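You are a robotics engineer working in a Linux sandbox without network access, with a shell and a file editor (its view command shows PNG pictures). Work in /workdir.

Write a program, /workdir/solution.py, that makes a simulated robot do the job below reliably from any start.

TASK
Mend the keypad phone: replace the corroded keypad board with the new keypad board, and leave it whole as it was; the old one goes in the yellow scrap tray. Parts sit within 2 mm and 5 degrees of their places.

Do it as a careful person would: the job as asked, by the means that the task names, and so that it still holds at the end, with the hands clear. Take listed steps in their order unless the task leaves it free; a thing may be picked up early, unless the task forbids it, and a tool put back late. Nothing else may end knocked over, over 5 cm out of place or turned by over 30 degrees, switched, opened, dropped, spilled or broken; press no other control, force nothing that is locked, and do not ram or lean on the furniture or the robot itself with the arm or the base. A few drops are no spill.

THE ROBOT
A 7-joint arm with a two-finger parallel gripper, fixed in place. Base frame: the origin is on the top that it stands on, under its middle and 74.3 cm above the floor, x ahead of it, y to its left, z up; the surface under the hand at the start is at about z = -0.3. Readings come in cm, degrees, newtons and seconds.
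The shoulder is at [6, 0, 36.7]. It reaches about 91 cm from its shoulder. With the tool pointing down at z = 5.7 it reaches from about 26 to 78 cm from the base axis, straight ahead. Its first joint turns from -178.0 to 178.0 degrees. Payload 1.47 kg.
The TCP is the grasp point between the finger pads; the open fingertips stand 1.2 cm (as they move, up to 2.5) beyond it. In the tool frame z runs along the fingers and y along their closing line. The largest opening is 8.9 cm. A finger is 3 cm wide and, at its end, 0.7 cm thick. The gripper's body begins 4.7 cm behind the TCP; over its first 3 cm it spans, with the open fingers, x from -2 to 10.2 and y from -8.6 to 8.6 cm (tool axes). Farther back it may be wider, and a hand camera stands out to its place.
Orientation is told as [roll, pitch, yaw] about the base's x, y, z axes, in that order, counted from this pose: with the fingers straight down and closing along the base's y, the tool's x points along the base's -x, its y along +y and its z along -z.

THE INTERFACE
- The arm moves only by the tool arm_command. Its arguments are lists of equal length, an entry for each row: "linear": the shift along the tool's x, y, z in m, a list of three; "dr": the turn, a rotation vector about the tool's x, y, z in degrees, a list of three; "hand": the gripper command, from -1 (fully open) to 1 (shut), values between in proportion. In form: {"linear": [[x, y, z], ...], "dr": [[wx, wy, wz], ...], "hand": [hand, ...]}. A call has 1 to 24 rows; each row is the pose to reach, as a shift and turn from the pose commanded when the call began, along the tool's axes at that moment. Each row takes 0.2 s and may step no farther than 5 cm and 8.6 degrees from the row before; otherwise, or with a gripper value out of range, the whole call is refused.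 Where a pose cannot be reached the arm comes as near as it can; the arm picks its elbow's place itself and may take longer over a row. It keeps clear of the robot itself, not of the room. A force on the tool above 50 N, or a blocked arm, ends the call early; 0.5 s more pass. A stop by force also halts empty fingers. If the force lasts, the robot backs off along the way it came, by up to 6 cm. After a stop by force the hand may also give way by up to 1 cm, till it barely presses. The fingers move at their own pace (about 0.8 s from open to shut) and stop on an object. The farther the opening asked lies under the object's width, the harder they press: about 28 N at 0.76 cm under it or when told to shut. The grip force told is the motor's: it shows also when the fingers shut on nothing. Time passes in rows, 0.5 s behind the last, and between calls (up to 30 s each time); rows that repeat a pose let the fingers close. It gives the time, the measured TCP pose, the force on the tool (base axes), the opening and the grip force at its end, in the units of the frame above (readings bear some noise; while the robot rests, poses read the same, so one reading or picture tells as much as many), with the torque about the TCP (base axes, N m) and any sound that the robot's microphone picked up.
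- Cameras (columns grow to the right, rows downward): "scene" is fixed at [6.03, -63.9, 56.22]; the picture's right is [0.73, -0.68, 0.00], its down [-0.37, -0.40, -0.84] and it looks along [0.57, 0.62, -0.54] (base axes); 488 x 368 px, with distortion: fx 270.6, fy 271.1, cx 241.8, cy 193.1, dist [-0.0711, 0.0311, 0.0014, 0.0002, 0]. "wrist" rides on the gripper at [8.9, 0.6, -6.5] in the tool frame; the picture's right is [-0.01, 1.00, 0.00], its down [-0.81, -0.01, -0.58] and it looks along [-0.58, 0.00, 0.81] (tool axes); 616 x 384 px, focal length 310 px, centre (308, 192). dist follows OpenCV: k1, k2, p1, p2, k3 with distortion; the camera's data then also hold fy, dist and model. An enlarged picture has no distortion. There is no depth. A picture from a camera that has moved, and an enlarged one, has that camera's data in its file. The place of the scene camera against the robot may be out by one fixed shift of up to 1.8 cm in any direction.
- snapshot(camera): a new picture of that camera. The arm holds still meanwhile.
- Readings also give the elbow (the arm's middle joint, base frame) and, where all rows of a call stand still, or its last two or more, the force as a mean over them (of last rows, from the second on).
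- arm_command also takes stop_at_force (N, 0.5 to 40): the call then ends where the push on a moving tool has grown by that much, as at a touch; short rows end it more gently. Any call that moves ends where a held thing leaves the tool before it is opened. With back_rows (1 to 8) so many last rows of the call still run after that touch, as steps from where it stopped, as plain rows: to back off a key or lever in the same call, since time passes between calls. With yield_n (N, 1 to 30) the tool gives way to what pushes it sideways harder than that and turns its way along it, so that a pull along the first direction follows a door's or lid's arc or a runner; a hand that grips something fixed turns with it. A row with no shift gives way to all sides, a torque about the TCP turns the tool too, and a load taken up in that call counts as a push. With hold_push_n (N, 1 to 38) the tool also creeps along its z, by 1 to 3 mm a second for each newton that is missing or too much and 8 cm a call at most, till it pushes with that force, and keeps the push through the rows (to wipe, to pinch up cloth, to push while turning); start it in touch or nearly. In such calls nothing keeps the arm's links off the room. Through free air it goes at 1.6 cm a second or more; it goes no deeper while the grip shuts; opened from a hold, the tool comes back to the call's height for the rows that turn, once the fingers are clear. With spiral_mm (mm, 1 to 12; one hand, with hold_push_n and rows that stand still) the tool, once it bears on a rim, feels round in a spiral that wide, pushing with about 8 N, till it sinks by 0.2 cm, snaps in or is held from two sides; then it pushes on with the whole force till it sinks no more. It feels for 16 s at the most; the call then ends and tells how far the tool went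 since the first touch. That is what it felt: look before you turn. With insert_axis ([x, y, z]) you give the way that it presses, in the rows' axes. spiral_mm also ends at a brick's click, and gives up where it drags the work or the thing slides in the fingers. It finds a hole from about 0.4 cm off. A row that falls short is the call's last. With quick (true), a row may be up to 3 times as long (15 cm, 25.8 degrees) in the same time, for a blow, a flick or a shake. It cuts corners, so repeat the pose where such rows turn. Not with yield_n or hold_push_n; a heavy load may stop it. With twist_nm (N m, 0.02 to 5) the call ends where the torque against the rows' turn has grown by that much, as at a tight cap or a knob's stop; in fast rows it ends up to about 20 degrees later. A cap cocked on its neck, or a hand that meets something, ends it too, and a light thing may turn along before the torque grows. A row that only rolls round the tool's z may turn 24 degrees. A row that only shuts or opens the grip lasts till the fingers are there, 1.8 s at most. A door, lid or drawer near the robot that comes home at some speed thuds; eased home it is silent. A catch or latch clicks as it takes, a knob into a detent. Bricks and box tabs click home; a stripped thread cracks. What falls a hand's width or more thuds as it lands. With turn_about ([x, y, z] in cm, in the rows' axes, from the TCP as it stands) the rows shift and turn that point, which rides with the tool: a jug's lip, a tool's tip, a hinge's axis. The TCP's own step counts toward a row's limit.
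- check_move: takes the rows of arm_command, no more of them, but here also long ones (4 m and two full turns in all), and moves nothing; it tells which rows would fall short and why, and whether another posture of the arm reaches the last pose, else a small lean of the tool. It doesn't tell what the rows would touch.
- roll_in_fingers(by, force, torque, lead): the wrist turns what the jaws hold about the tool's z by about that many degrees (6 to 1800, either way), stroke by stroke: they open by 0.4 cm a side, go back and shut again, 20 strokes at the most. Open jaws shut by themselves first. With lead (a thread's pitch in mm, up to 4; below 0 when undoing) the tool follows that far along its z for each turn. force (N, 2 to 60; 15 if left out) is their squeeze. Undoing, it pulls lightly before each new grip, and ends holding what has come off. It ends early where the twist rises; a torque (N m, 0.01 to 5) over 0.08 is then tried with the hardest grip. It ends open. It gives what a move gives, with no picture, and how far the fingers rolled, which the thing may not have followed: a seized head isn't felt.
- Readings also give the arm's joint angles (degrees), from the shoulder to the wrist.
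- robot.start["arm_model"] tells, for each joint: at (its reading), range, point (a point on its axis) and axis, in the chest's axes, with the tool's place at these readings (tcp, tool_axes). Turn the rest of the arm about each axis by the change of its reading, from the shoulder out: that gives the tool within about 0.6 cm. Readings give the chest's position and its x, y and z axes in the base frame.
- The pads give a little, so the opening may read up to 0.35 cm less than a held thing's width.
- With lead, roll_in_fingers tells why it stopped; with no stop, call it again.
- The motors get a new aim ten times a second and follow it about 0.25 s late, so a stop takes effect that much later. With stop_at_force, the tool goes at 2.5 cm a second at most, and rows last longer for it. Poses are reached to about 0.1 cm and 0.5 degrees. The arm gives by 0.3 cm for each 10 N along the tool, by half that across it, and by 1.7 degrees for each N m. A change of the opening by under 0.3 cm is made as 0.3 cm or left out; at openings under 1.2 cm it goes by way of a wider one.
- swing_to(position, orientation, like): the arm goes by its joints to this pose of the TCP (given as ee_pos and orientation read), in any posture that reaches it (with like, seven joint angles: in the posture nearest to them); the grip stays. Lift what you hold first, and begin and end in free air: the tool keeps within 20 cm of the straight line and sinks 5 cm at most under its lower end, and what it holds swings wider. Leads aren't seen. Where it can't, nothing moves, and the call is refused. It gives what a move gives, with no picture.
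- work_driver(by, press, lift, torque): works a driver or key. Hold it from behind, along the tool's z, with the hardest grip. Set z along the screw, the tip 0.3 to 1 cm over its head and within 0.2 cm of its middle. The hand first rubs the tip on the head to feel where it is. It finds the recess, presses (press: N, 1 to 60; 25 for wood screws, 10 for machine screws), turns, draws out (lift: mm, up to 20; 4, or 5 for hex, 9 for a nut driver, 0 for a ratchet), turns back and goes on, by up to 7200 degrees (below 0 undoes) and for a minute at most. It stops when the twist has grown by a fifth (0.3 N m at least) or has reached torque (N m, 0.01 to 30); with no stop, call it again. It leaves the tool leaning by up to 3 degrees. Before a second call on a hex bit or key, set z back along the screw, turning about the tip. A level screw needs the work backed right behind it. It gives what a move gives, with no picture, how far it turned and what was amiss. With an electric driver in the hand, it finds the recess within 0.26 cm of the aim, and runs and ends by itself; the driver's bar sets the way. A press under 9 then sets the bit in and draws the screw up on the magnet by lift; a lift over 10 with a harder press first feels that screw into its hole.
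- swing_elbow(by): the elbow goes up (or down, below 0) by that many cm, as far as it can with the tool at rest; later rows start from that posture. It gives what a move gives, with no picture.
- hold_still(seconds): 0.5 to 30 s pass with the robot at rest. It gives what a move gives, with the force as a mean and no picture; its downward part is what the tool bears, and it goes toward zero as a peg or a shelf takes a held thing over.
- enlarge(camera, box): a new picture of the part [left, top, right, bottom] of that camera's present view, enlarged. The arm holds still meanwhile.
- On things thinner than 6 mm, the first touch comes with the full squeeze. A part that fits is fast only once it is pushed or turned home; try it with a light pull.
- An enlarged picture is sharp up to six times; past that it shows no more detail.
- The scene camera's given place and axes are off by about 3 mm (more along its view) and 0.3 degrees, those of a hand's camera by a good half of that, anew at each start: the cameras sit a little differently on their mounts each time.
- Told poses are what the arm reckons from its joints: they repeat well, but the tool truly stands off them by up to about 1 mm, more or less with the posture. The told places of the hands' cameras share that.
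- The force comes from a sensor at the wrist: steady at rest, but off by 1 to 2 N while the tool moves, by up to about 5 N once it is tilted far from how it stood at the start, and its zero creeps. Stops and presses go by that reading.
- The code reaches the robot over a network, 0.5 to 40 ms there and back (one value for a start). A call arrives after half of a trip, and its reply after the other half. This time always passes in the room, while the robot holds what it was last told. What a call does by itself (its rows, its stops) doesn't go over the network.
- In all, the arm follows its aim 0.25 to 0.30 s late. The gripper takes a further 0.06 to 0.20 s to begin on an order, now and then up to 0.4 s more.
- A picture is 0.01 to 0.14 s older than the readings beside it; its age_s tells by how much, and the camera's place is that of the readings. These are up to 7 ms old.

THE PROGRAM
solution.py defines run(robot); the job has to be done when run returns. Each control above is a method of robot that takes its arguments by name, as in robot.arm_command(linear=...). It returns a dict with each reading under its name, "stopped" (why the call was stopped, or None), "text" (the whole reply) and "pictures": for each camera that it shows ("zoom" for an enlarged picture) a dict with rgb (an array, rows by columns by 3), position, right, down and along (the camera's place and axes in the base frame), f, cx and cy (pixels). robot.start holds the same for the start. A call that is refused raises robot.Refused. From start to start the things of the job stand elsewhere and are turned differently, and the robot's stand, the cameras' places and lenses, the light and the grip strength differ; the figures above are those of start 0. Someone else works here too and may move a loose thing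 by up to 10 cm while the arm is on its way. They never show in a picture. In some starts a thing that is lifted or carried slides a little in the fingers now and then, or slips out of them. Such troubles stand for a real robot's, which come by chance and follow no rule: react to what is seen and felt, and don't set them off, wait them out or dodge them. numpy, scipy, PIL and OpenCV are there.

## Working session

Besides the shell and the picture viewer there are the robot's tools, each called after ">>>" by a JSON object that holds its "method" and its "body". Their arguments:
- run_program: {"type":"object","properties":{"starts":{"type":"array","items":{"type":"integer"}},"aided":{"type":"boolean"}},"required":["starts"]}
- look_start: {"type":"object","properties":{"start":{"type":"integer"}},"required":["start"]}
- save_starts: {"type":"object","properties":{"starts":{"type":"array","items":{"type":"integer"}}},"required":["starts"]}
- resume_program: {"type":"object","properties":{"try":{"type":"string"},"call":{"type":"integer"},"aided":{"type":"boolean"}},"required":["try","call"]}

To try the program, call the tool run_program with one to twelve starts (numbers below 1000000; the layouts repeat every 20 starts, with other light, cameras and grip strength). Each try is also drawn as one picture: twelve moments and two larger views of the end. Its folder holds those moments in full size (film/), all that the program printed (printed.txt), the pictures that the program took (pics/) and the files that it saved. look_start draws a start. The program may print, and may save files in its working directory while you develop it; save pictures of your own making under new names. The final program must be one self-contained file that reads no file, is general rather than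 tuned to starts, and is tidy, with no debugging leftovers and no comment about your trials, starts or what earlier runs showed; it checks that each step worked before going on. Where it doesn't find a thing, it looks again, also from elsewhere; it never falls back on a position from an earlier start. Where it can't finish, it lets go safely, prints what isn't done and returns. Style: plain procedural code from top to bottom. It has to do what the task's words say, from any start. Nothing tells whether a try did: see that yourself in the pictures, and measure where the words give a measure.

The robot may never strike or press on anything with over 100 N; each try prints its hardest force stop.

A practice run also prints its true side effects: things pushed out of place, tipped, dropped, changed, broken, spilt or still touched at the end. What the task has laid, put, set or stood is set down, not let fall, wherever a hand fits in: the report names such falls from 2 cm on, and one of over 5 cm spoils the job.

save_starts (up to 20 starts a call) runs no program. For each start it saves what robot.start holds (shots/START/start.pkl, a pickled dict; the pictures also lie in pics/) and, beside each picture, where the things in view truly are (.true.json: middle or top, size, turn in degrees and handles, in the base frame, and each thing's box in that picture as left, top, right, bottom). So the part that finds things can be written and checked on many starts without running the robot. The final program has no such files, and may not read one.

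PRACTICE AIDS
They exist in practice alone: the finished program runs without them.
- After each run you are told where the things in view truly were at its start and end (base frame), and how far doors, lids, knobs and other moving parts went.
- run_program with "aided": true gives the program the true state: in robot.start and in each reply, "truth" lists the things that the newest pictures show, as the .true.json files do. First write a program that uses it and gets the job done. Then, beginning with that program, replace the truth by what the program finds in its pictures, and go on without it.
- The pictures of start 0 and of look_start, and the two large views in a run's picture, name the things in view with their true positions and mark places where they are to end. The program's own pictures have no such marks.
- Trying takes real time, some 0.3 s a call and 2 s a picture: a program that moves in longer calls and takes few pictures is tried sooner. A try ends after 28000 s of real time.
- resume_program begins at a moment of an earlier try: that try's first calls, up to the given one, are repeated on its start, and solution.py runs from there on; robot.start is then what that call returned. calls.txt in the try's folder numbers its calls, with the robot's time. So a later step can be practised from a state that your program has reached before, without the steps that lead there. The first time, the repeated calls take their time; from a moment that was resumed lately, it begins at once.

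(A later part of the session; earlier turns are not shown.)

```bash
cd /workdir && dev/L 028_start7 EXP | cut -d' ' -f3- | sort -k1,1n -k2,2n
```

```text
0 -.018 -.062 -.031 1.7 3.99 .1 .0 [-.005 -.014] .71 [2.2, 2.3] [2.1, 2.6] [2.2, 2.6]
0 .012 -.065 -.021 2.7 3.96 .4 .0 [-.002 -.14] .77 [2.2, 2.3] [2.1, 2.6] [2.2, 2.6]
0 .012 -.083 -.001 1.5 3.96 .7 .0 [-.089 -1.08] .71 [2.2, 2.3] [2.1, 2.6] [2.2, 2.6]
0 .012 -.083 -.031 2.3 3.96 .1 .0 [.064 .648] .73 [2.2, 2.3] [2.1, 2.6] [2.2, 2.6]
0 .012 -.097 .049 4.9 3.96 .5 .0 [-.048 .548] .7 [2.2, 2.3] [2.1, 2.6] [2.2, 2.6]
0 .012 -.144 .029 .8 3.93 .1 .4 [-.068 .227] .73 [2.1, 3.0] [2.0, 3.3] [2.2, 3.2]
0 .012 -.146 -.021 3.4 3.96 .2 .0 [-.051 .281] .79 [2.2, 2.3] [2.1, 2.6] [2.2, 2.6]
0 .042 -.046 -.001 1.7 3.93 .9 .0 [-.01 .216] .79 [2.2, 2.3] [2.1, 2.6] [2.2, 2.6]
0 .042 -.055 -.021 2.1 3.96 .9 .0 [.021 -.117] .74 [2.2, 2.4] [2.1, 2.6] [2.2, 2.6]
0 .042 -.07 -.031 2.2 3.96 .1 .1 [-.022 -.135] .78 [2.6, 3.0] [2.1, 2.6] [2.2, 2.6]
0 .042 -.102 -.001 4.2 3.96 1.2 .2 [.001 .856] .78 [2.2, 2.4] [2.1, 2.6] [2.2, 2.6]
0 .042 -.111 -.021 2.5 3.96 .5 .4 [-.02 -.155] .76 [2.5, 2.8] [2.1, 2.6] [2.2, 2.6]
0 .042 -.123 .109 2.4 3.53 2.9 .0 [-.013 .443] .77 [2.2, 3.0] [2.1, 2.6] [2.2, 2.6]
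0 .042 -.129 -.021 3.6 3.96 .5 .2 [.011 .981] .77 [2.2, 2.4] [2.1, 2.6] [2.2, 2.6]
0 .042 -.141 -.041 3.5 3.96 .4 .0 [-.056 -.001] .8 [2.2, 2.4] [2.1, 2.6] [2.2, 2.6]
0 .042 -.15 -.031 3.6 3.96 1.1 .0 [.009 -.34] .73 [2.2, 2.3] [2.1, 2.6] [2.2, 2.6]
0 .042 -.159 -.031 3.2 3.96 .3 .8 [.01 -.187] .69 [2.6, 3.0] [2.1, 2.6] [2.2, 2.6]
0 .082 -.099 -.001 3.0 3.93 1.3 .4 [-.047 .323] .7 [2.5, 2.8] [2.1, 2.6] [2.2, 2.6]
0 .082 -.129 .019 3.5 3.89 .9 .0 [.039 .543] .72 [2.2, 2.3] [2.1, 2.6] [2.2, 2.6]
0 .082 -.137 -.111 1.1 3.93 .6 .4 [-.028 -.084] .73 [3.1, 3.7] [2.1, 2.6] [2.2, 2.6]
0 .142 -.06 .049 3.4 3.89 .8 .0 [.001 -.206] .72 [2.2, 2.4] [2.1, 2.6] [2.2, 2.6]
0 .142 -.073 -.031 3.8 3.93 .0 .0 [.013 1.353] .77 [2.2, 2.4] [2.1, 2.6] [2.2, 2.6]
0 .142 -.086 .019 3.2 3.89 .6 .0 [-.033 .334] .76 [2.2, 2.3] [2.1, 2.6] [2.2, 2.6]
0 .142 -.142 .049 5.2 3.89 .2 .0 [-.082 -.9] .71 [2.2, 2.3] [2.1, 2.6] [2.2, 2.6]
30 -.018 -.079 -.027 .6 3.99 .2 .1 [-.035 -.104] .87 [2.2, 2.4] [2.1, 2.6] [2.2, 2.6]
30 .012 -.095 -.107 .6 4.09 15.9 .1 [-.057 -1.527] .83 [2.2, 2.4] [2.1, 2.6] [2.2, 2.6]
30 .042 -.059 -.067 .0 4.65 1.5 .1 [-.08 -.835] .87 [2.2, 4.6] [2.1, 2.6] [2.2, 2.6]
30 .042 -.068 -.047 .8 4.03 2.5 2.2 [-.022 -1.729] .84 [2.4, 2.8] [2.1, 3.0] [2.3, 2.8]
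30 .042 -.08 -.067 .6 4.03 .0 .0 [-.074 -.426] .81 [2.2, 2.4] [2.1, 2.6] [2.2, 2.6]
30 .042 -.084 -.047 .2 4.09 15.0 .2 [-.019 .173] .84 [2.2, 2.4] [2.1, 2.6] [2.2, 2.6]
30 .042 -.1 -.027 2.2 3.96 .6 .1 [-.457 8.088] .9 [2.5, 3.2] [2.1, 2.6] [2.2, 2.6]
30 .042 -.106 -.127 .0 4.16 17.4 17.2 [-.208 7.386] .81 [2.6, 2.8] [2.5, 3.0] [2.6, 3.0]
30 .042 -.115 -.127 .6 4.12 18.0 18.3 [-.004 -.582] .82 [2.7, 2.8] [2.5, 3.1] [2.7, 3.0]
30 .042 -.122 -.097 1.0 3.96 .7 .1 [-.319 9.502] .83 [2.2, 2.7] [2.0, 3.0] [2.2, 2.9]
30 .042 -.129 -.107 .9 4.16 16.5 16.7 [-.048 -.935] .85 [2.6, 2.8] [2.5, 3.0] [2.6, 3.0]
30 .042 -.129 -.137 .4 3.99 .3 .1 [-.053 -1.247] .85 [2.2, 2.4] [2.1, 2.6] [2.2, 2.6]
30 .042 -.136 -.097 .8 3.93 .0 .0 [-.341 10.82] .81 [2.2, 2.6] [2.1, 2.6] [2.2, 2.6]
30 .042 -.139 -.127 .2 4.16 17.5 16.9 [-.027 -.887] .83 [2.7, 2.8] [2.5, 3.0] [2.7, 3.0]
30 .042 -.152 -.147 .6 4.16 17.4 17.7 [-.037 -.076] .83 [2.7, 2.8] [2.6, 3.1] [2.7, 3.1]
30 .082 -.084 -.047 1.4 3.96 .4 .5 [-.095 -1.395] .84 [2.9, 3.6] [2.1, 2.6] [2.2, 2.6]
30 .082 -.134 -.097 1.8 3.93 .7 .1 [-.448 7.67] .91 [2.2, 2.8] [2.1, 3.0] [2.2, 2.9]
30 .082 -.145 -.147 .1 4.16 17.5 17.1 [-.037 -.013] .78 [2.6, 2.7] [2.5, 3.0] [2.6, 3.0]
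30 .142 -.054 -.027 .1 3.93 25.3 .4 [-.087 -.194] .82 [2.5, 3.1] [2.1, 2.6] [2.2, 2.6]
30 .142 -.067 -.057 .4 3.83 .3 .2 [-.314 10.092] .82 [2.5, 4.0] [2.1, 2.6] [2.2, 2.6]
30 .142 -.082 -.027 3.3 3.89 .1 1.1 [-.053 -.554] .85 [2.7, 3.4] [2.1, 2.6] [2.2, 2.6]
30 .142 -.088 .013 2.4 3.89 1.0 .0 [-.36 7.468] .85 [2.5, 3.4] [2.1, 2.6] [2.2, 2.6]
30 .142 -.109 -.117 .5 3.99 .2 1.5 [-.047 -1.235] .84 [2.1, 2.9] [2.0, 3.2] [2.2, 3.1]
30 .142 -.131 -.087 .2 4.03 16.4 16.6 [-.086 -.027] .83 [2.6, 2.9] [2.4, 3.0] [2.6, 2.9]
50 .012 -.041 -.066 .5 4.03 15.1 .7 [-.03 -2.94] .67 [2.6, 3.2] [2.1, 2.9] [2.2, 2.9]
50 .012 -.063 -.096 .0 4.22 17.8 17.9 [.114 -4.949] .66 [2.8, 3.0] [2.4, 3.3] [2.6, 3.1]
50 .012 -.065 -.016 1.9 3.93 .9 .3 [.014 -4.846] .65 [2.7, 3.2] [2.1, 2.6] [2.2, 2.6]
50 .012 -.113 -.086 -.2 4.36 16.7 16.9 [.072 12.791] .57 [2.9, 3.2] [2.5, 3.4] [2.6, 3.2]
50 .012 -.113 -.096 .2 4.16 16.4 17.0 [-.012 -2.934] .68 [2.6, 2.7] [2.4, 3.0] [2.6, 2.9]
50 .012 -.133 -.116 .5 4.16 16.0 16.7 [.029 -4.797] .64 [2.6, 2.7] [2.5, 3.0] [2.6, 3.0]
50 .042 -.043 -.046 -.2 4.09 4.2 .0 [-.031 -2.827] .67 [2.5, 3.0] [2.1, 2.6] [2.2, 2.6]
50 .042 -.044 -.016 1.0 3.93 .8 .1 [.075 -6.519] .64 [2.7, 3.2] [2.1, 2.6] [2.2, 2.6]
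50 .042 -.066 -.036 .0 4.09 8.5 .2 [.066 -4.967] .64 [2.2, 2.7] [2.1, 2.6] [2.2, 2.6]
50 .042 -.066 -.086 .9 3.89 .1 .0 [-.342 7.926] .9 [2.2, 2.6] [2.1, 2.6] [2.2, 2.6]
50 .042 -.069 -.046 1.8 3.93 .2 .7 [.123 -5.534] .67 [2.6, 3.3] [2.1, 2.6] [2.2, 2.6]
50 .042 -.072 .024 3.8 3.4 .7 1.7 [.045 -5.393] .65 [2.2, 2.7] [2.1, 2.6] [2.2, 2.6]
50 .042 -.083 -.106 .1 4.12 16.2 16.1 [-.061 -3.079] .65 [2.6, 2.7] [2.4, 2.9] [2.6, 2.9]
50 .042 -.096 -.106 .6 4.19 17.7 16.8 [.111 -6.448] .64 [2.6, 2.8] [2.5, 3.1] [2.6, 3.0]
50 .042 -.1 -.086 .2 4.16 16.6 16.4 [-.021 -2.801] .66 [2.6, 2.7] [2.5, 3.0] [2.6, 3.0]
50 .042 -.107 -.096 .1 4.09 15.7 15.1 [-.019 -3.383] .67 [2.6, 2.7] [2.5, 3.0] [2.6, 2.9]
50 .042 -.115 -.126 .6 4.19 17.1 16.8 [.15 -5.312] .66 [2.6, 2.8] [2.3, 3.0] [2.5, 2.9]
50 .082 -.097 .014 2.7 3.43 .1 .1 [-.206 7.2] .91 [2.2, 2.6] [2.1, 2.6] [2.2, 2.6]
50 .082 -.112 .114 5.8 3.53 2.7 .0 [-.374 9.187] .88 [2.2, 2.6] [2.1, 2.6] [2.2, 2.6]
50 .082 -.129 -.136 .0 4.22 18.0 17.8 [.185 -5.1] .63 [2.9, 3.2] [2.5, 3.4] [2.6, 3.2]
50 .082 -.158 -.136 .1 4.19 16.9 17.1 [.132 -5.843] .66 [2.6, 2.8] [2.3, 3.0] [2.5, 2.9]
50 .142 -.077 -.046 2.1 3.96 .1 .5 [.017 -.078] .29 [2.4, 2.9] [2.0, 3.1] [2.2, 3.1]
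50 .142 -.113 .014 1.5 3.83 .1 .0 [.044 12.807] .54 [2.2, 2.7] [2.1, 2.6] [2.2, 2.6]
50 .142 -.145 -.116 1.6 4.16 17.0 16.9 [.347 6.182] .63 [2.6, 2.9] [2.1, 3.1] [2.3, 2.9]
```

```bash
cd /workdir && wc -l src/*.py dev/*.py && cat src/a_head.py src/b_const.py src/c_geom.py src/d_shapes.py src/d_table.py
```

```text
    9 src/a_head.py
   12 src/b_const.py
   57 src/c_geom.py
   89 src/d_shapes.py
   31 src/d_table.py
  207 src/e_vision.py
  113 src/f_motion.py
  132 src/g_find.py
  160 src/h_handle.py
   54 src/i_run.py
   13 dev/build.py
  151 dev/lib0.py
   26 dev/m.py
   43 dev/m_orbit.py
   24 dev/models.py
   10 dev/mont.py
   11 dev/pm.py
    5 dev/sub.py
   15 dev/t1.py
   14 dev/t2.py
   24 dev/t3.py
    7 dev/t4.py
   23 dev/t5.py
   10 dev/t6.py
    7 dev/t7.py
   19 dev/t8.py
   17 dev/t9.py
   22 dev/t_bow.py
    8 dev/t_cam.py
    7 dev/t_leaf.py
   17 dev/t_reach.py
    5 dev/tail.py
   21 dev/u.py
   58 dev/v.py
   45 dev/wrap.py
 1466 total
"""Mend the keypad phone: take it apart, swap its keypad board and rebuild it.

Lengths are in cm and angles in degrees. A pose is a 4 x 4 matrix in the base frame. A thing's
own frame lies under its middle, with x towards the keypad end of the phone and z up.
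"""
import cv2
import numpy as np
from scipy.spatial.transform import Rotation


FULL_GAP = 8.9
SHOULDER_X = 6.0
TOOL_AXES = np.diag([-1.0, 1.0, -1.0])   # the tool's axes in the upright frame used for the hand
FAINT_EDGE = 2.0                         # grey levels a pixel
TIGHT = 0.04                             # how near a fitted edge lies to the pictured one
SEEN = 0.5                               # share of a model's edges that show that it is there
CRUISE = 4.6                             # height of the TCP over the phone's seam when carrying
LOOKOUT_Z = 35.0
LOOKOUTS = [(20, 36), (15, 26), (20, 50), (50, 38), (-20, 40), (-20, 54), (50, 52), (80, 36)]
TRIES = 6
FEELS = [(0, 0), (0, 0), (0.05, 0), (-0.05, 0), (0, 0.05), (0, -0.05)]

# ---------------------------------------------------------------- geometry

def pose(x=0.0, y=0.0, z=0.0, yaw=0.0, pitch=0.0, roll=0.0):
    frame = np.eye(4)
    frame[:3, :3] = Rotation.from_euler("xyz", [roll, pitch, yaw], degrees=True).as_matrix()
    frame[:3, 3] = x, y, z
    return frame


def angles(frame):
    """Yaw, pitch and roll of a pose."""
    return Rotation.from_matrix(frame[:3, :3]).as_euler("xyz", degrees=True)[::-1]


def tilt(frame):
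    return np.degrees(np.arccos(np.clip(frame[2, 2], -1, 1)))


def level(frame, z=None):
    """The pose without its tilt, at another height if one is given."""
    return pose(frame[0, 3], frame[1, 3], frame[2, 3] if z is None else z, angles(frame)[0])


def raised(frame, by):
    return pose(z=by) @ frame


def relative(origin, frame):
    return np.linalg.inv(origin) @ frame


def apply(frame, points):
    return np.asarray(points) @ frame[:3, :3].T + frame[:3, 3]


def nudge(step):
    """The pose for a shift and a rotation vector in radians."""
    frame = pose(*step[:3])
    frame[:3, :3] = Rotation.from_rotvec(step[3:6]).as_matrix()
    return frame


def offset(origin, frame):
    """The step for which origin @ nudge(step) is frame."""
    between = relative(origin, frame)
    return np.r_[between[:3, 3], Rotation.from_matrix(between[:3, :3]).as_rotvec()]


def wrap(angle):
    return (angle + 180.0) % 360.0 - 180.0


def tip_length(gap):
    """How far the fingertips stand beyond the TCP at this opening."""
    return np.sqrt(5.3 ** 2 - ((gap - 1.9) / 2) ** 2) - 2.78


# ---------------------------------------------------------------- edge models

def outline(x, y, z, length, width, corner=0.0, sign=0, wall=0.0, limit=99.0, pitch=0.16):
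    """Points round a level, rounded rectangle: x, y, z, outward normal, sign, wall, limit.

    sign is 1 where the inside is brighter, -1 where it is darker and 0 where that varies. Where
    a side faces the camera, its foot, a wall's height lower, is the edge that shows. An edge is
    hidden if its side faces the camera by a slope over limit (away from it, for a limit below 0).
    """
    rows = []
    half = np.array([length, width]) / 2
    for quarter, normal in enumerate(np.array([(1, 0), (0, 1), (-1, 0), (0, -1)])):
        along = normal[::-1] * [-1, 1]
        straight = abs(along @ half) - max(corner, 0.05)
        count = int(round(2 * straight / pitch))
        for index in range(count):
            shift = straight * ((2 * index + 1) / count - 1)
            rows.append(np.r_[normal * half + along * shift, normal])
        count = int(round(np.pi / 2 * corner / pitch))
        for index in range(count):
            angle = np.pi / 2 * (quarter + (index + 0.5) / count)
            out = np.array([np.cos(angle), np.sin(angle)])
            rows.append(np.r_[(normal + along) * (half - corner) + corner * out, out])
    return np.array([(x + px, y + py, z, nx, ny, sign, wall, limit) for px, py, nx, ny in rows])


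def disc(x, y, z, radius, sign):
    return outline(x, y, z, 2 * radius, 2 * radius, radius, sign)


def scaled(model, scale, across=None):
    return model * [scale, across or scale, scale, 1, 1, 1, scale, 1]


def bowed(model, rise):
    """The model arched across its width, as a soft part is in the jaws."""
    arch = rise * np.cos(np.pi / 2 * model[:, 1] / model[:, 1].max())
    return model + np.outer(arch, [0, 0, 1, 0, 0, 0, 0, 0])


def key_grid(x):
    return [(x + 0.8 * row, 1.1 * column) for row in range(-2, 3) for column in (-1, 0, 1)]


def shell_model():
    return np.vstack([outline(0, 0, 0.93, 11.2, 4.7, 0.53), outline(-2.2, 0, 0.95, 3.38, 2.98),
                      outline(-4.65, 0, 0.95, 0.16, 1.19), outline(2.94, 0, 0.95, 4.07, 3.36)])


def keymat_model():
    base = outline(0, 0, 0.14, 4.6, 3.8, 0.06, wall=0.09)
    return np.vstack([outline(x, y, 0.45, 0.748, 1.04, 0.06, 1, limit=0.12)
                      for x, y in key_grid(0.2)] + [base[base[:, 0] < 2.0]])


def dome_model():
    return np.vstack([disc(x, y, 0.11, 0.25, 0) for x, y in key_grid(0.2)]
                     + [outline(0, 0, 0.08, 4.6, 3.81, 0, 1, wall=0.04)])


def display_model():
    return np.vstack([outline(-0.2, 0, 0.35, 3.4, 3.0, 0, -1), outline(1.86, 0, 0.35, 0.49, 1.8),
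                      outline(0, 0, 0.33, 4.21, 3.4, 0.1, limit=0.01)])


def earpiece_model():
    return np.vstack([outline(0, 0, 0.35, 0.365, 1.0, 0.07, 1, pitch=0.08),
                      outline(0, 0, 0.32, 0.7, 1.41, 0.13, -1, wall=0.28, pitch=0.08)])


def board_model():
    brackets = outline(-2.0, 0, 0.32, 4.42, 3.65, 0, 1, wall=0.2)
    at_corners = (np.abs(brackets[:, 0] + 2.0) > 1.66) & (np.abs(brackets[:, 1]) > 1.27)
    return np.vstack([disc(x, y, 0.12, 0.265, 1) for x, y in key_grid(2.95)]
                     + [outline(0, 0, 0.1, 10.38, 4.0, 0.2, wall=0.03), brackets[at_corners],
                        outline(-4.64, 0, 0.265, 0.87, 1.61, 0, 1, wall=0.14)])


def mat_model():
    pads = [outline(x, -0.33, 0, 3.32, 2.78, 0.5, 1) for x in (-3.75, 3.75)]
    bars = [outline(x, 7.7, 0, 0.77, 5.42, 0.1, 1) for x in (-3.75, 3.75)]
    return np.vstack(pads + bars + [outline(-2.76, -7.95, 0, 3.14, 2.39, 0.5, 1),
                                    outline(3.95, -7.95, 0, 0.45, 1.1, 0, 1)])


def tray_model():
    return np.vstack([outline(0, 0, 2.15, 13.9, 8.46, 0.8, wall=1.9),
                      outline(0, 0, 2.2, 13.4, 7.9, 0.6, pitch=0.4)])


# Each part at its nominal size.
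#   seat: its x and z on the board (in the phone for the board and the shell)
#   depth: how far it sinks past the tops of its guides
#   rest: its place on the spare mat
#   width, room, squeeze: between the gripped faces; how much wider and narrower the jaws go
#   grip: x and pitch of the fingertips; tips: their height over its foot, seated and loose
#   soft: it bends, so it takes only the lightest grip
#   witness: the part that shows whether the board comes up with it
PARTS = {
    "front shell": dict(model=shell_model(), size=(11.2, 4.7, 0.95), seat=(0, 0), depth=1.0,
                        rest=(0, 7.7, 0), width=4.7, room=1.1, squeeze=0.9, grip=(0, 0),
                        tips=(0.16, 0.16), soft=False, witness=None),
    "keymat": dict(model=keymat_model(), size=(4.6, 3.8, 0.5), seat=(2.75, 0.22), depth=0.3,
                   rest=(-3.75, -0.33, 0), width=3.27, room=0.8, squeeze=0.06, grip=(0.2, 0),
                   tips=(0.2, 0.2), soft=True, witness="display"),
    "dome sheet": dict(model=dome_model(), size=(4.6, 3.8, 0.12), seat=(2.75, 0.12), depth=0.5,
                       rest=(3.75, -0.33, 0), width=3.8, room=0.7, squeeze=0.03, grip=(0, 0),
                       tips=(-0.12, -0.16), soft=True, witness="display"),
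    "display": dict(model=display_model(), size=(4.2, 3.4, 0.35), seat=(-2.0, 0.12), depth=0.22,
                    rest=(-2.76, -7.95, 0), width=3.4, room=0.8, squeeze=0.2, grip=(0, 0),
                    tips=(0.07, 0.07), soft=False, witness="keypad board"),
    "earpiece": dict(model=earpiece_model(), size=(0.7, 1.4, 0.35), seat=(-4.64, 0.12), depth=0.2,
                     rest=(1.0, -5.0, -0.75), width=1.4, room=0.6, squeeze=0.15, grip=(1.15, -11),
                     tips=(0.445, 0.4), soft=False, witness="keypad board"),
    "keypad board": dict(model=board_model(), size=(10.4, 4.0, 0.3), seat=(0, 0.3), depth=0.45,
                         rest=None, width=4.0, room=0.7, squeeze=0.2, grip=(0, 0),
                         tips=(-0.18, -0.18), soft=False, witness=None),
}
ON_BOARD = ["earpiece", "display", "dome sheet", "keymat"]
```

```bash
cd /workdir && cat src/e_vision.py src/f_motion.py
```

```text
# ---------------------------------------------------------------- matching models to pictures

def project(view, points):
    local = apply(np.linalg.inv(view["camera"]), points)
    return view["centre"] + view["f"] * local[..., :2] / np.maximum(local[..., 2:], 0.5)


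def on_plane(view, pixels, z):
    """Where the rays through these pixels meet the height z."""
    flat = (np.atleast_2d(pixels) - view["centre"]) / view["f"]
    rays = np.c_[flat, np.ones(len(flat))] @ view["camera"][:3, :3].T
    eye = view["camera"][:3, 3]
    return eye + rays * ((z - eye[2]) / np.minimum(rays[:, 2:], -0.05))


def camera_pose(picture):
    frame = pose(*picture["position"])
    axes = np.c_[picture["right"], picture["down"], picture["along"]]
    frame[:3, :3] = Rotation.from_matrix(axes).as_matrix()
    return frame


def make_view(picture, hand, gap, mount):
    """A picture with its camera's pose and a mask of what the fingers leave free."""
    rgb = np.asarray(picture["rgb"], np.float32)
    view = {"rgb": rgb, "smooth": cv2.GaussianBlur(rgb, (0, 0), 0.8),
            "camera": hand @ mount, "hand": hand, "f": picture["f"],
            "centre": np.array([picture["cx"], picture["cy"]]) - 0.5,
            "free": np.ones(rgb.shape[:2], np.float32)}
    tip = -tip_length(gap)
    for side in (-1, 1):
        for thick, low in ((0.8, tip - 0.05), (1.5, tip + 1.4), (4.0, tip + 3.0)):
            corners = [(x, side * (gap / 2 + y), z) for x in (-1.7, 1.7)
                       for y in (-0.04, thick) for z in (low, 4.0)]
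            hull = cv2.convexHull(project(view, apply(hand, corners)).astype(np.int32))
            cv2.fillConvexPoly(view["free"], hull, 0.0)
    view["free"][[0, 1, -2, -1], :] = view["free"][:, [0, 1, -2, -1]] = 0
    return view


def sample(image, pixels):
    pixels = pixels.astype(np.float32)
    return cv2.remap(image, pixels[..., 0], pixels[..., 1], cv2.INTER_LINEAR)


def plan_view(view, frame, half, cell):
    """The picture laid into a pose's x-y plane, rows along y, and where it is valid."""
    ticks = np.arange(-int(half / cell), int(half / cell) + 1) * cell
    x, y = np.meshgrid(ticks, ticks)
    pixels = project(view, apply(frame, np.stack([x, y, 0 * x], -1)))
    per_cell = cell * view["f"] / np.linalg.norm(view["camera"][:3, 3] - frame[:3, 3])
    image = cv2.GaussianBlur(view["rgb"], (0, 0), max(0.5, 0.35 * per_cell))
    return sample(image, pixels), sample(view["free"], pixels) > 0.99


def seen_edges(model, frame, view):
    """A model's edge points as this view shows them, and which of them are in sight."""
    eye = apply(np.linalg.inv(frame), view["camera"][:3, 3])
    points = model[:, :3].copy()
    towards = eye - points
    facing = (towards[:, :2] * model[:, 3:5]).sum(1) / np.abs(towards[:, 2])
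    points[:, 2] -= np.where(facing > 0, model[:, 6], 0.0)
    return points, facing * np.sign(model[:, 7]) < np.abs(model[:, 7])


def search(view, model, guess, reach, swing, cell, count=1):
    """The best matches of a model in the plane of a guess, within a reach and a turn."""
    top = np.median(model[:, 2])
    radius = np.hypot(model[:, 0], model[:, 1]).max() + 0.5
    rim = int(radius / cell) + 1
    plane = guess @ pose(z=top)
    image, valid = plan_view(view, plane, (rim + int(reach / cell) + 1.5) * cell, cell)
    image = cv2.GaussianBlur(image, (0, 0), 0.8)
    valid = cv2.erode(valid.astype(np.uint8), np.ones((5, 5), np.uint8)).astype(np.float32)
    gx, gy = (cv2.Sobel(image, cv2.CV_32F, a, 1 - a) / 8 for a in (1, 0))
    bx, by = (cv2.Sobel(image.max(2), cv2.CV_32F, a, 1 - a) / 8 for a in (1, 0))
    xx, yy, xy = (gx * gx).mean(2), (gy * gy).mean(2), (gx * gy).mean(2)
    signed = valid / np.sqrt(bx * bx + by * by + FAINT_EDGE ** 2)
    either = valid / (xx + yy + FAINT_EDGE ** 2)
    field = np.dstack([bx * signed, by * signed, (xx - yy) * either, 2 * xy * either])
    eye = apply(np.linalg.inv(plane), view["camera"][:3, 3])
    steps = int(np.ceil(swing / min(6.0, np.degrees(1.5 * cell / radius))))
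    found = []
    for yaw in np.linspace(-swing, swing, 2 * steps + 1):
        turn = pose(yaw=yaw)
        points, shown = seen_edges(model, guess @ turn, view)
        points = apply(turn, points[shown] - [0, 0, top])
        flat = eye[:2] + (points[:, :2] - eye[:2]) * eye[2] / (eye[2] - points[:, 2:])
        col, row = np.clip(np.round(flat / cell).astype(int) + rim, 0, 2 * rim).T
        nx, ny = (model[shown, 3:5] @ turn[:2, :2].T).T
        sign = model[shown, 5]
        marks = np.c_[-sign * nx, -sign * ny, (sign == 0) * (nx * nx - ny * ny),
                      (sign == 0) * 2 * nx * ny, np.ones(len(sign))]
        stamp = np.zeros((2 * rim + 1, 2 * rim + 1, 5), np.float32)
        np.add.at(stamp, (row, col), marks)
        in_sight = cv2.matchTemplate(valid, stamp[..., 4].copy(), cv2.TM_CCORR)
        score = cv2.matchTemplate(field, stamp[..., :4].copy(), cv2.TM_CCORR)
        score /= np.maximum(in_sight, 0.6 * len(sign))
        for _ in range(count):
            _, best, _, (u, v) = cv2.minMaxLoc(score)
            middle = (len(score) - 1) / 2
            found.append((best, guess @ pose((u - middle) * cell, (v - middle) * cell, 0, yaw)))
            cv2.circle(score, (u, v), 5, -1.0, -1)
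    matches = []
    for best, frame in sorted(found, key=lambda match: -match[0]):
        apart = (offset(other, frame) for _, other in matches)
        if all(np.hypot(*step[:2]) + abs(step[5]) * radius > 6 * cell for step in apart):
            matches.append((best, frame))
            if len(matches) == count:
                break
    return matches


def edge_errors(view, model, frame, window):
    """Look across each model edge, by up to a window, for the edge in the picture.

    Gives the model points in sight, how far off each is (cm, across the line of sight), how
    that changes as the point moves (base axes), and how clear its edge is (0 to 1).
    """
    points, shown = seen_edges(model, frame, view)
    world = apply(frame, points)
    pixels = project(view, world)
    shown &= sample(view["free"], pixels[None])[0] > 0.99
    if not shown.any():
        return np.zeros((0, 3)), np.zeros(0), np.zeros((0, 3)), np.zeros(0)
    model, points, world, pixels = model[shown], points[shown], world[shown], pixels[shown]
    slopes = np.stack([project(view, world + 1e-3 * axis) - pixels for axis in np.eye(3)], 2) * 1e3
    outward = np.einsum("nij,nj->ni", slopes, model[:, 3:5] @ frame[:3, :2].T)
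    along = np.einsum("nij,nj->ni", slopes, (model[:, [4, 3]] * [-1, 1]) @ frame[:3, :2].T)
    along /= np.linalg.norm(along, axis=1, keepdims=True)
    across = along[:, ::-1] * [1, -1]
    across *= np.sign((across * outward).sum(1, keepdims=True))
    per_cm = view["f"] / np.linalg.norm(world.mean(0) - view["camera"][:3, 3])
    half = max(2.0, window * per_cm)
    ticks = np.arange(-int(2 * half) - 3, int(2 * half) + 4) / 2
    lines = pixels[:, None] + ticks[:, None] * across[:, None]
    profile = np.mean([sample(view["smooth"], lines + shift * along[:, None])
                       for shift in np.linspace(-0.03, 0.03, 3) * per_cm], 0)
    change = profile[:, :-2] - profile[:, 2:]
    darker = profile[:, :-2].max(2) - profile[:, 2:].max(2)
    strength = np.sqrt((change ** 2).mean(2)) * (darker * model[:, 5:6] >= 0)
    before, middle, after = strength[:, :-2], strength[:, 1:-1], strength[:, 2:]
    ticks = ticks[2:-2]
    peaks = (middle > before) & (middle >= after) & (sample(view["free"], lines)[:, 2:-2] > 0.99)
    best = np.argmax(peaks * np.sqrt(middle) * np.exp(-0.7 * (ticks / half) ** 2), 1)
    at = np.arange(len(best)), best
    bend = np.minimum(before[at] - 2 * middle[at] + after[at], -1e-6)
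    error = ticks[best] + np.clip(0.25 * (before[at] - after[at]) / bend, -0.25, 0.25)
    clear = peaks[at] * np.clip(middle[at] / FAINT_EDGE - 0.4, 0, 1)
    return points, error / per_cm, np.einsum("ni,nij->nj", across, slopes) / per_cm, clear


def pose_slopes(points, slopes, frame):
    local = slopes @ frame[:3, :3]
    return np.c_[local, np.cross(points, local)]


def robust_step(slopes, errors, clear, window, drift, spread):
    """Least squares that discounts stray edges and holds on to a prior."""
    step = np.zeros(len(spread))
    for width in np.array([1.0, 0.6, 0.4, 0.3]) * window:
        weight = clear / (1 + ((errors - slopes @ step) / width) ** 2) ** 2 / window ** 2
        normal = slopes.T @ (slopes * weight[:, None]) + np.diag(spread ** -2.0)
        step = np.linalg.solve(normal, slopes.T @ (weight * errors) - drift / spread ** 2)
    return step


def fit(views, model, start, spread, window=0.15):
    """Refine a pose on one or more views; the score is the share of edges that are found."""
    spread = np.r_[spread[:3], np.radians(spread[3:])]
    frame = start
    for width in np.geomspace(window, TIGHT, 6):
        parts = [edge_errors(view, model, frame, width) for view in views]
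        points, errors, slopes, clear = map(np.concatenate, zip(*parts))
        slopes = pose_slopes(points, slopes, frame)
        step = robust_step(slopes, errors, clear, width, offset(start, frame), spread)
        frame = frame @ nudge(step)
    due = sum(seen_edges(model, frame, view)[1].sum() for view in views)
    hits = clear * np.exp(-((errors - slopes @ step) / (0.6 * TIGHT)) ** 2)
    return frame, hits.sum() / max(len(hits), 0.4 * due)


def calibrate(views, model, frame, scale, mount):
    """Solve for a thing's pose and size together with the camera's pose on the hand."""
    spread = np.array([5, 5, 5, 0.003, 0.003, 1, 0.2, 0.3, 0.3, 0.3, 0.006, 0.006, 0.006])
    correction = np.eye(4)
    own = [view["found"] for view in views]
    for width in np.geomspace(0.2, TIGHT, 8):
        rows = []
        for view, first in zip(views, own):
            view["camera"] = view["hand"] @ mount @ correction
            seen = frame if first is None else first
            points, errors, slopes, clear = edge_errors(view, scaled(model, scale), seen, width)
            world = apply(frame, points)
            errors = errors + ((apply(seen, points) - world) * slopes).sum(1)
            in_camera = apply(np.linalg.inv(view["camera"]), world)
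            growth = (slopes * (world - frame[:3, 3])).sum(1) / scale
            rows.append((np.c_[pose_slopes(points, slopes, frame), growth,
                               -pose_slopes(in_camera, slopes, view["camera"])], errors, clear))
        drift = np.r_[offset(level(frame), frame), scale - 1, offset(np.eye(4), correction)]
        width = width if own[0] is None else 0.6
        step = robust_step(*map(np.concatenate, zip(*rows)), width, drift, spread)
        frame, scale, correction = frame @ nudge(step), scale + step[6], correction @ nudge(step[7:])
        own = [None] * len(views)
    return frame, scale, mount @ correction



# ---------------------------------------------------------------- moving the arm

def hand_pose(reading):
    return pose(*reading["ee_pos"], *reading["orientation"][::-1])


def connect(robot):
    """All that is known of the arm: its commanded pose and opening, readings and camera."""
    hand = hand_pose(robot.start)
    arm = {"robot": robot, "aim": hand, "gap": robot.start["finger_gap"], "reading": robot.start,
           "mount": relative(hand, camera_pose(robot.start["pictures"]["wrist"]))}
    arm["lens"] = look(arm)
    return arm


def bearing(frame):
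    return np.degrees(np.arctan2(frame[1, 3], frame[0, 3] - SHOULDER_X))


def wrist_angle(hand):
    """About where the last joint stands for this pose of the hand."""
    return wrap(bearing(hand) - angles(hand)[0] - 180.0)


def rows_for(arm, path):
    steps = np.array([offset(arm["aim"], frame) for frame in path])
    return {"linear": (steps[:, :3] @ TOOL_AXES / 100).tolist(),
            "dr": np.degrees(steps[:, 3:] @ TOOL_AXES).tolist(),
            "hand": [float(np.clip(1 - 2 * arm["gap"] / FULL_GAP, -1, 1))] * len(path)}


def follow(arm, path, **options):
    """Run through a list of poses; tells whether the last one was reached without a stop."""
    for first in range(0, len(path), 24):
        part = path[first:first + 24]
        reading = arm["reading"] = arm["robot"].arm_command(**rows_for(arm, part), **options)
        if "out of reach" in reading["text"]:
            arm["aim"] = hand_pose(reading)
            return False
        if reading["stopped"]:
            here = hand_pose(reading)
            near = min([arm["aim"]] + part, key=lambda frame: np.abs(frame - here).sum())
            arm["aim"] = pose(*(here - near)[:3, 3]) @ near
            return False
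        arm["aim"] = part[-1]
    return True


def glide(arm, target, step=3.0, **options):
    """Move in a line, easing in and out, and turn the way that the wrist's range allows."""
    start, end = (np.r_[frame[:3, 3], angles(frame)] for frame in (arm["aim"], target))
    change = end - start
    change[3] = (bearing(target) - wrist_angle(target)
                 - bearing(arm["aim"]) + wrist_angle(arm["aim"]))
    rows = max(np.linalg.norm(change[:3]) / step, np.linalg.norm(change[3:]) / 7.0)
    shares = (1 - np.cos(np.linspace(0, np.pi, int(np.pi / 2 * rows) + 2)[1:])) / 2
    return follow(arm, [pose(*(start + share * change)) for share in shares], **options)


def swing(arm, target):
    """Go by the joints, into the posture with the elbow up."""
    arm["reading"] = arm["robot"].swing_to(
        position=target[:3, 3].tolist(), orientation=angles(target)[::-1].tolist(),
        like=[bearing(target), 0, 0, 110, 0, 60, wrist_angle(target)])
    arm["aim"] = target


def set_gap(arm, gap):
    arm["gap"] = gap
    follow(arm, [arm["aim"]] * 4)


def rest(arm):
    arm["reading"] = arm["robot"].hold_still(seconds=0.5)


def settle(arm, target, across=0.03, height=0.05, lean=0.4, tries=30):
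    """Hop on the spot until the hand, which lands a little differently each time, is in place."""
    glide(arm, target, step=0.6)
    limits = np.r_[across, across, height, np.radians([lean, 0.5, 0.3])]
    for attempt in range(tries):
        miss = offset(hand_pose(arm["reading"]), target)
        if np.all(np.abs(miss) < limits * (1 + (attempt / tries) ** 2)):
            break
        better = target @ nudge(miss * [0.4, 0.4, 0.4, 0.25, 0.25, 0.25])
        follow(arm, [raised(better, 0.2), better])
        arm["aim"] = target


def touch(arm, depth, force=2.0):
    """Sink by up to this depth; tells whether the tool met something."""
    count = int(depth / 0.1) + 1
    path = [raised(arm["aim"], -depth * (row + 1) / count) for row in range(count)]
    return not follow(arm, path, stop_at_force=force)


def look(arm, points=None):
    """A view from the hand camera at rest, enlarged on these points if any are given."""
    rest(arm)
    hand = hand_pose(arm["reading"])
    if points is None:
        picture = arm["robot"].snapshot(camera="wrist")["pictures"]["wrist"]
    else:
        lens = arm["lens"]
        size = np.array(lens["free"].shape[::-1])
        pixels = project(lens, apply(lens["hand"] @ np.linalg.inv(hand), points))
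        half = size / 2 * np.clip(((np.ptp(pixels, axis=0) + 20) / size).max(), 1 / 6, 0.9)
        middle = np.clip((pixels.min(0) + pixels.max(0)) / 2, half, size - half)
        box = np.r_[middle - half, middle + half].round().astype(int).tolist()
        picture = arm["robot"].enlarge(camera="wrist", box=box)["pictures"]["zoom"]
    return make_view(picture, hand, arm["reading"]["finger_gap"], arm["mount"])
```

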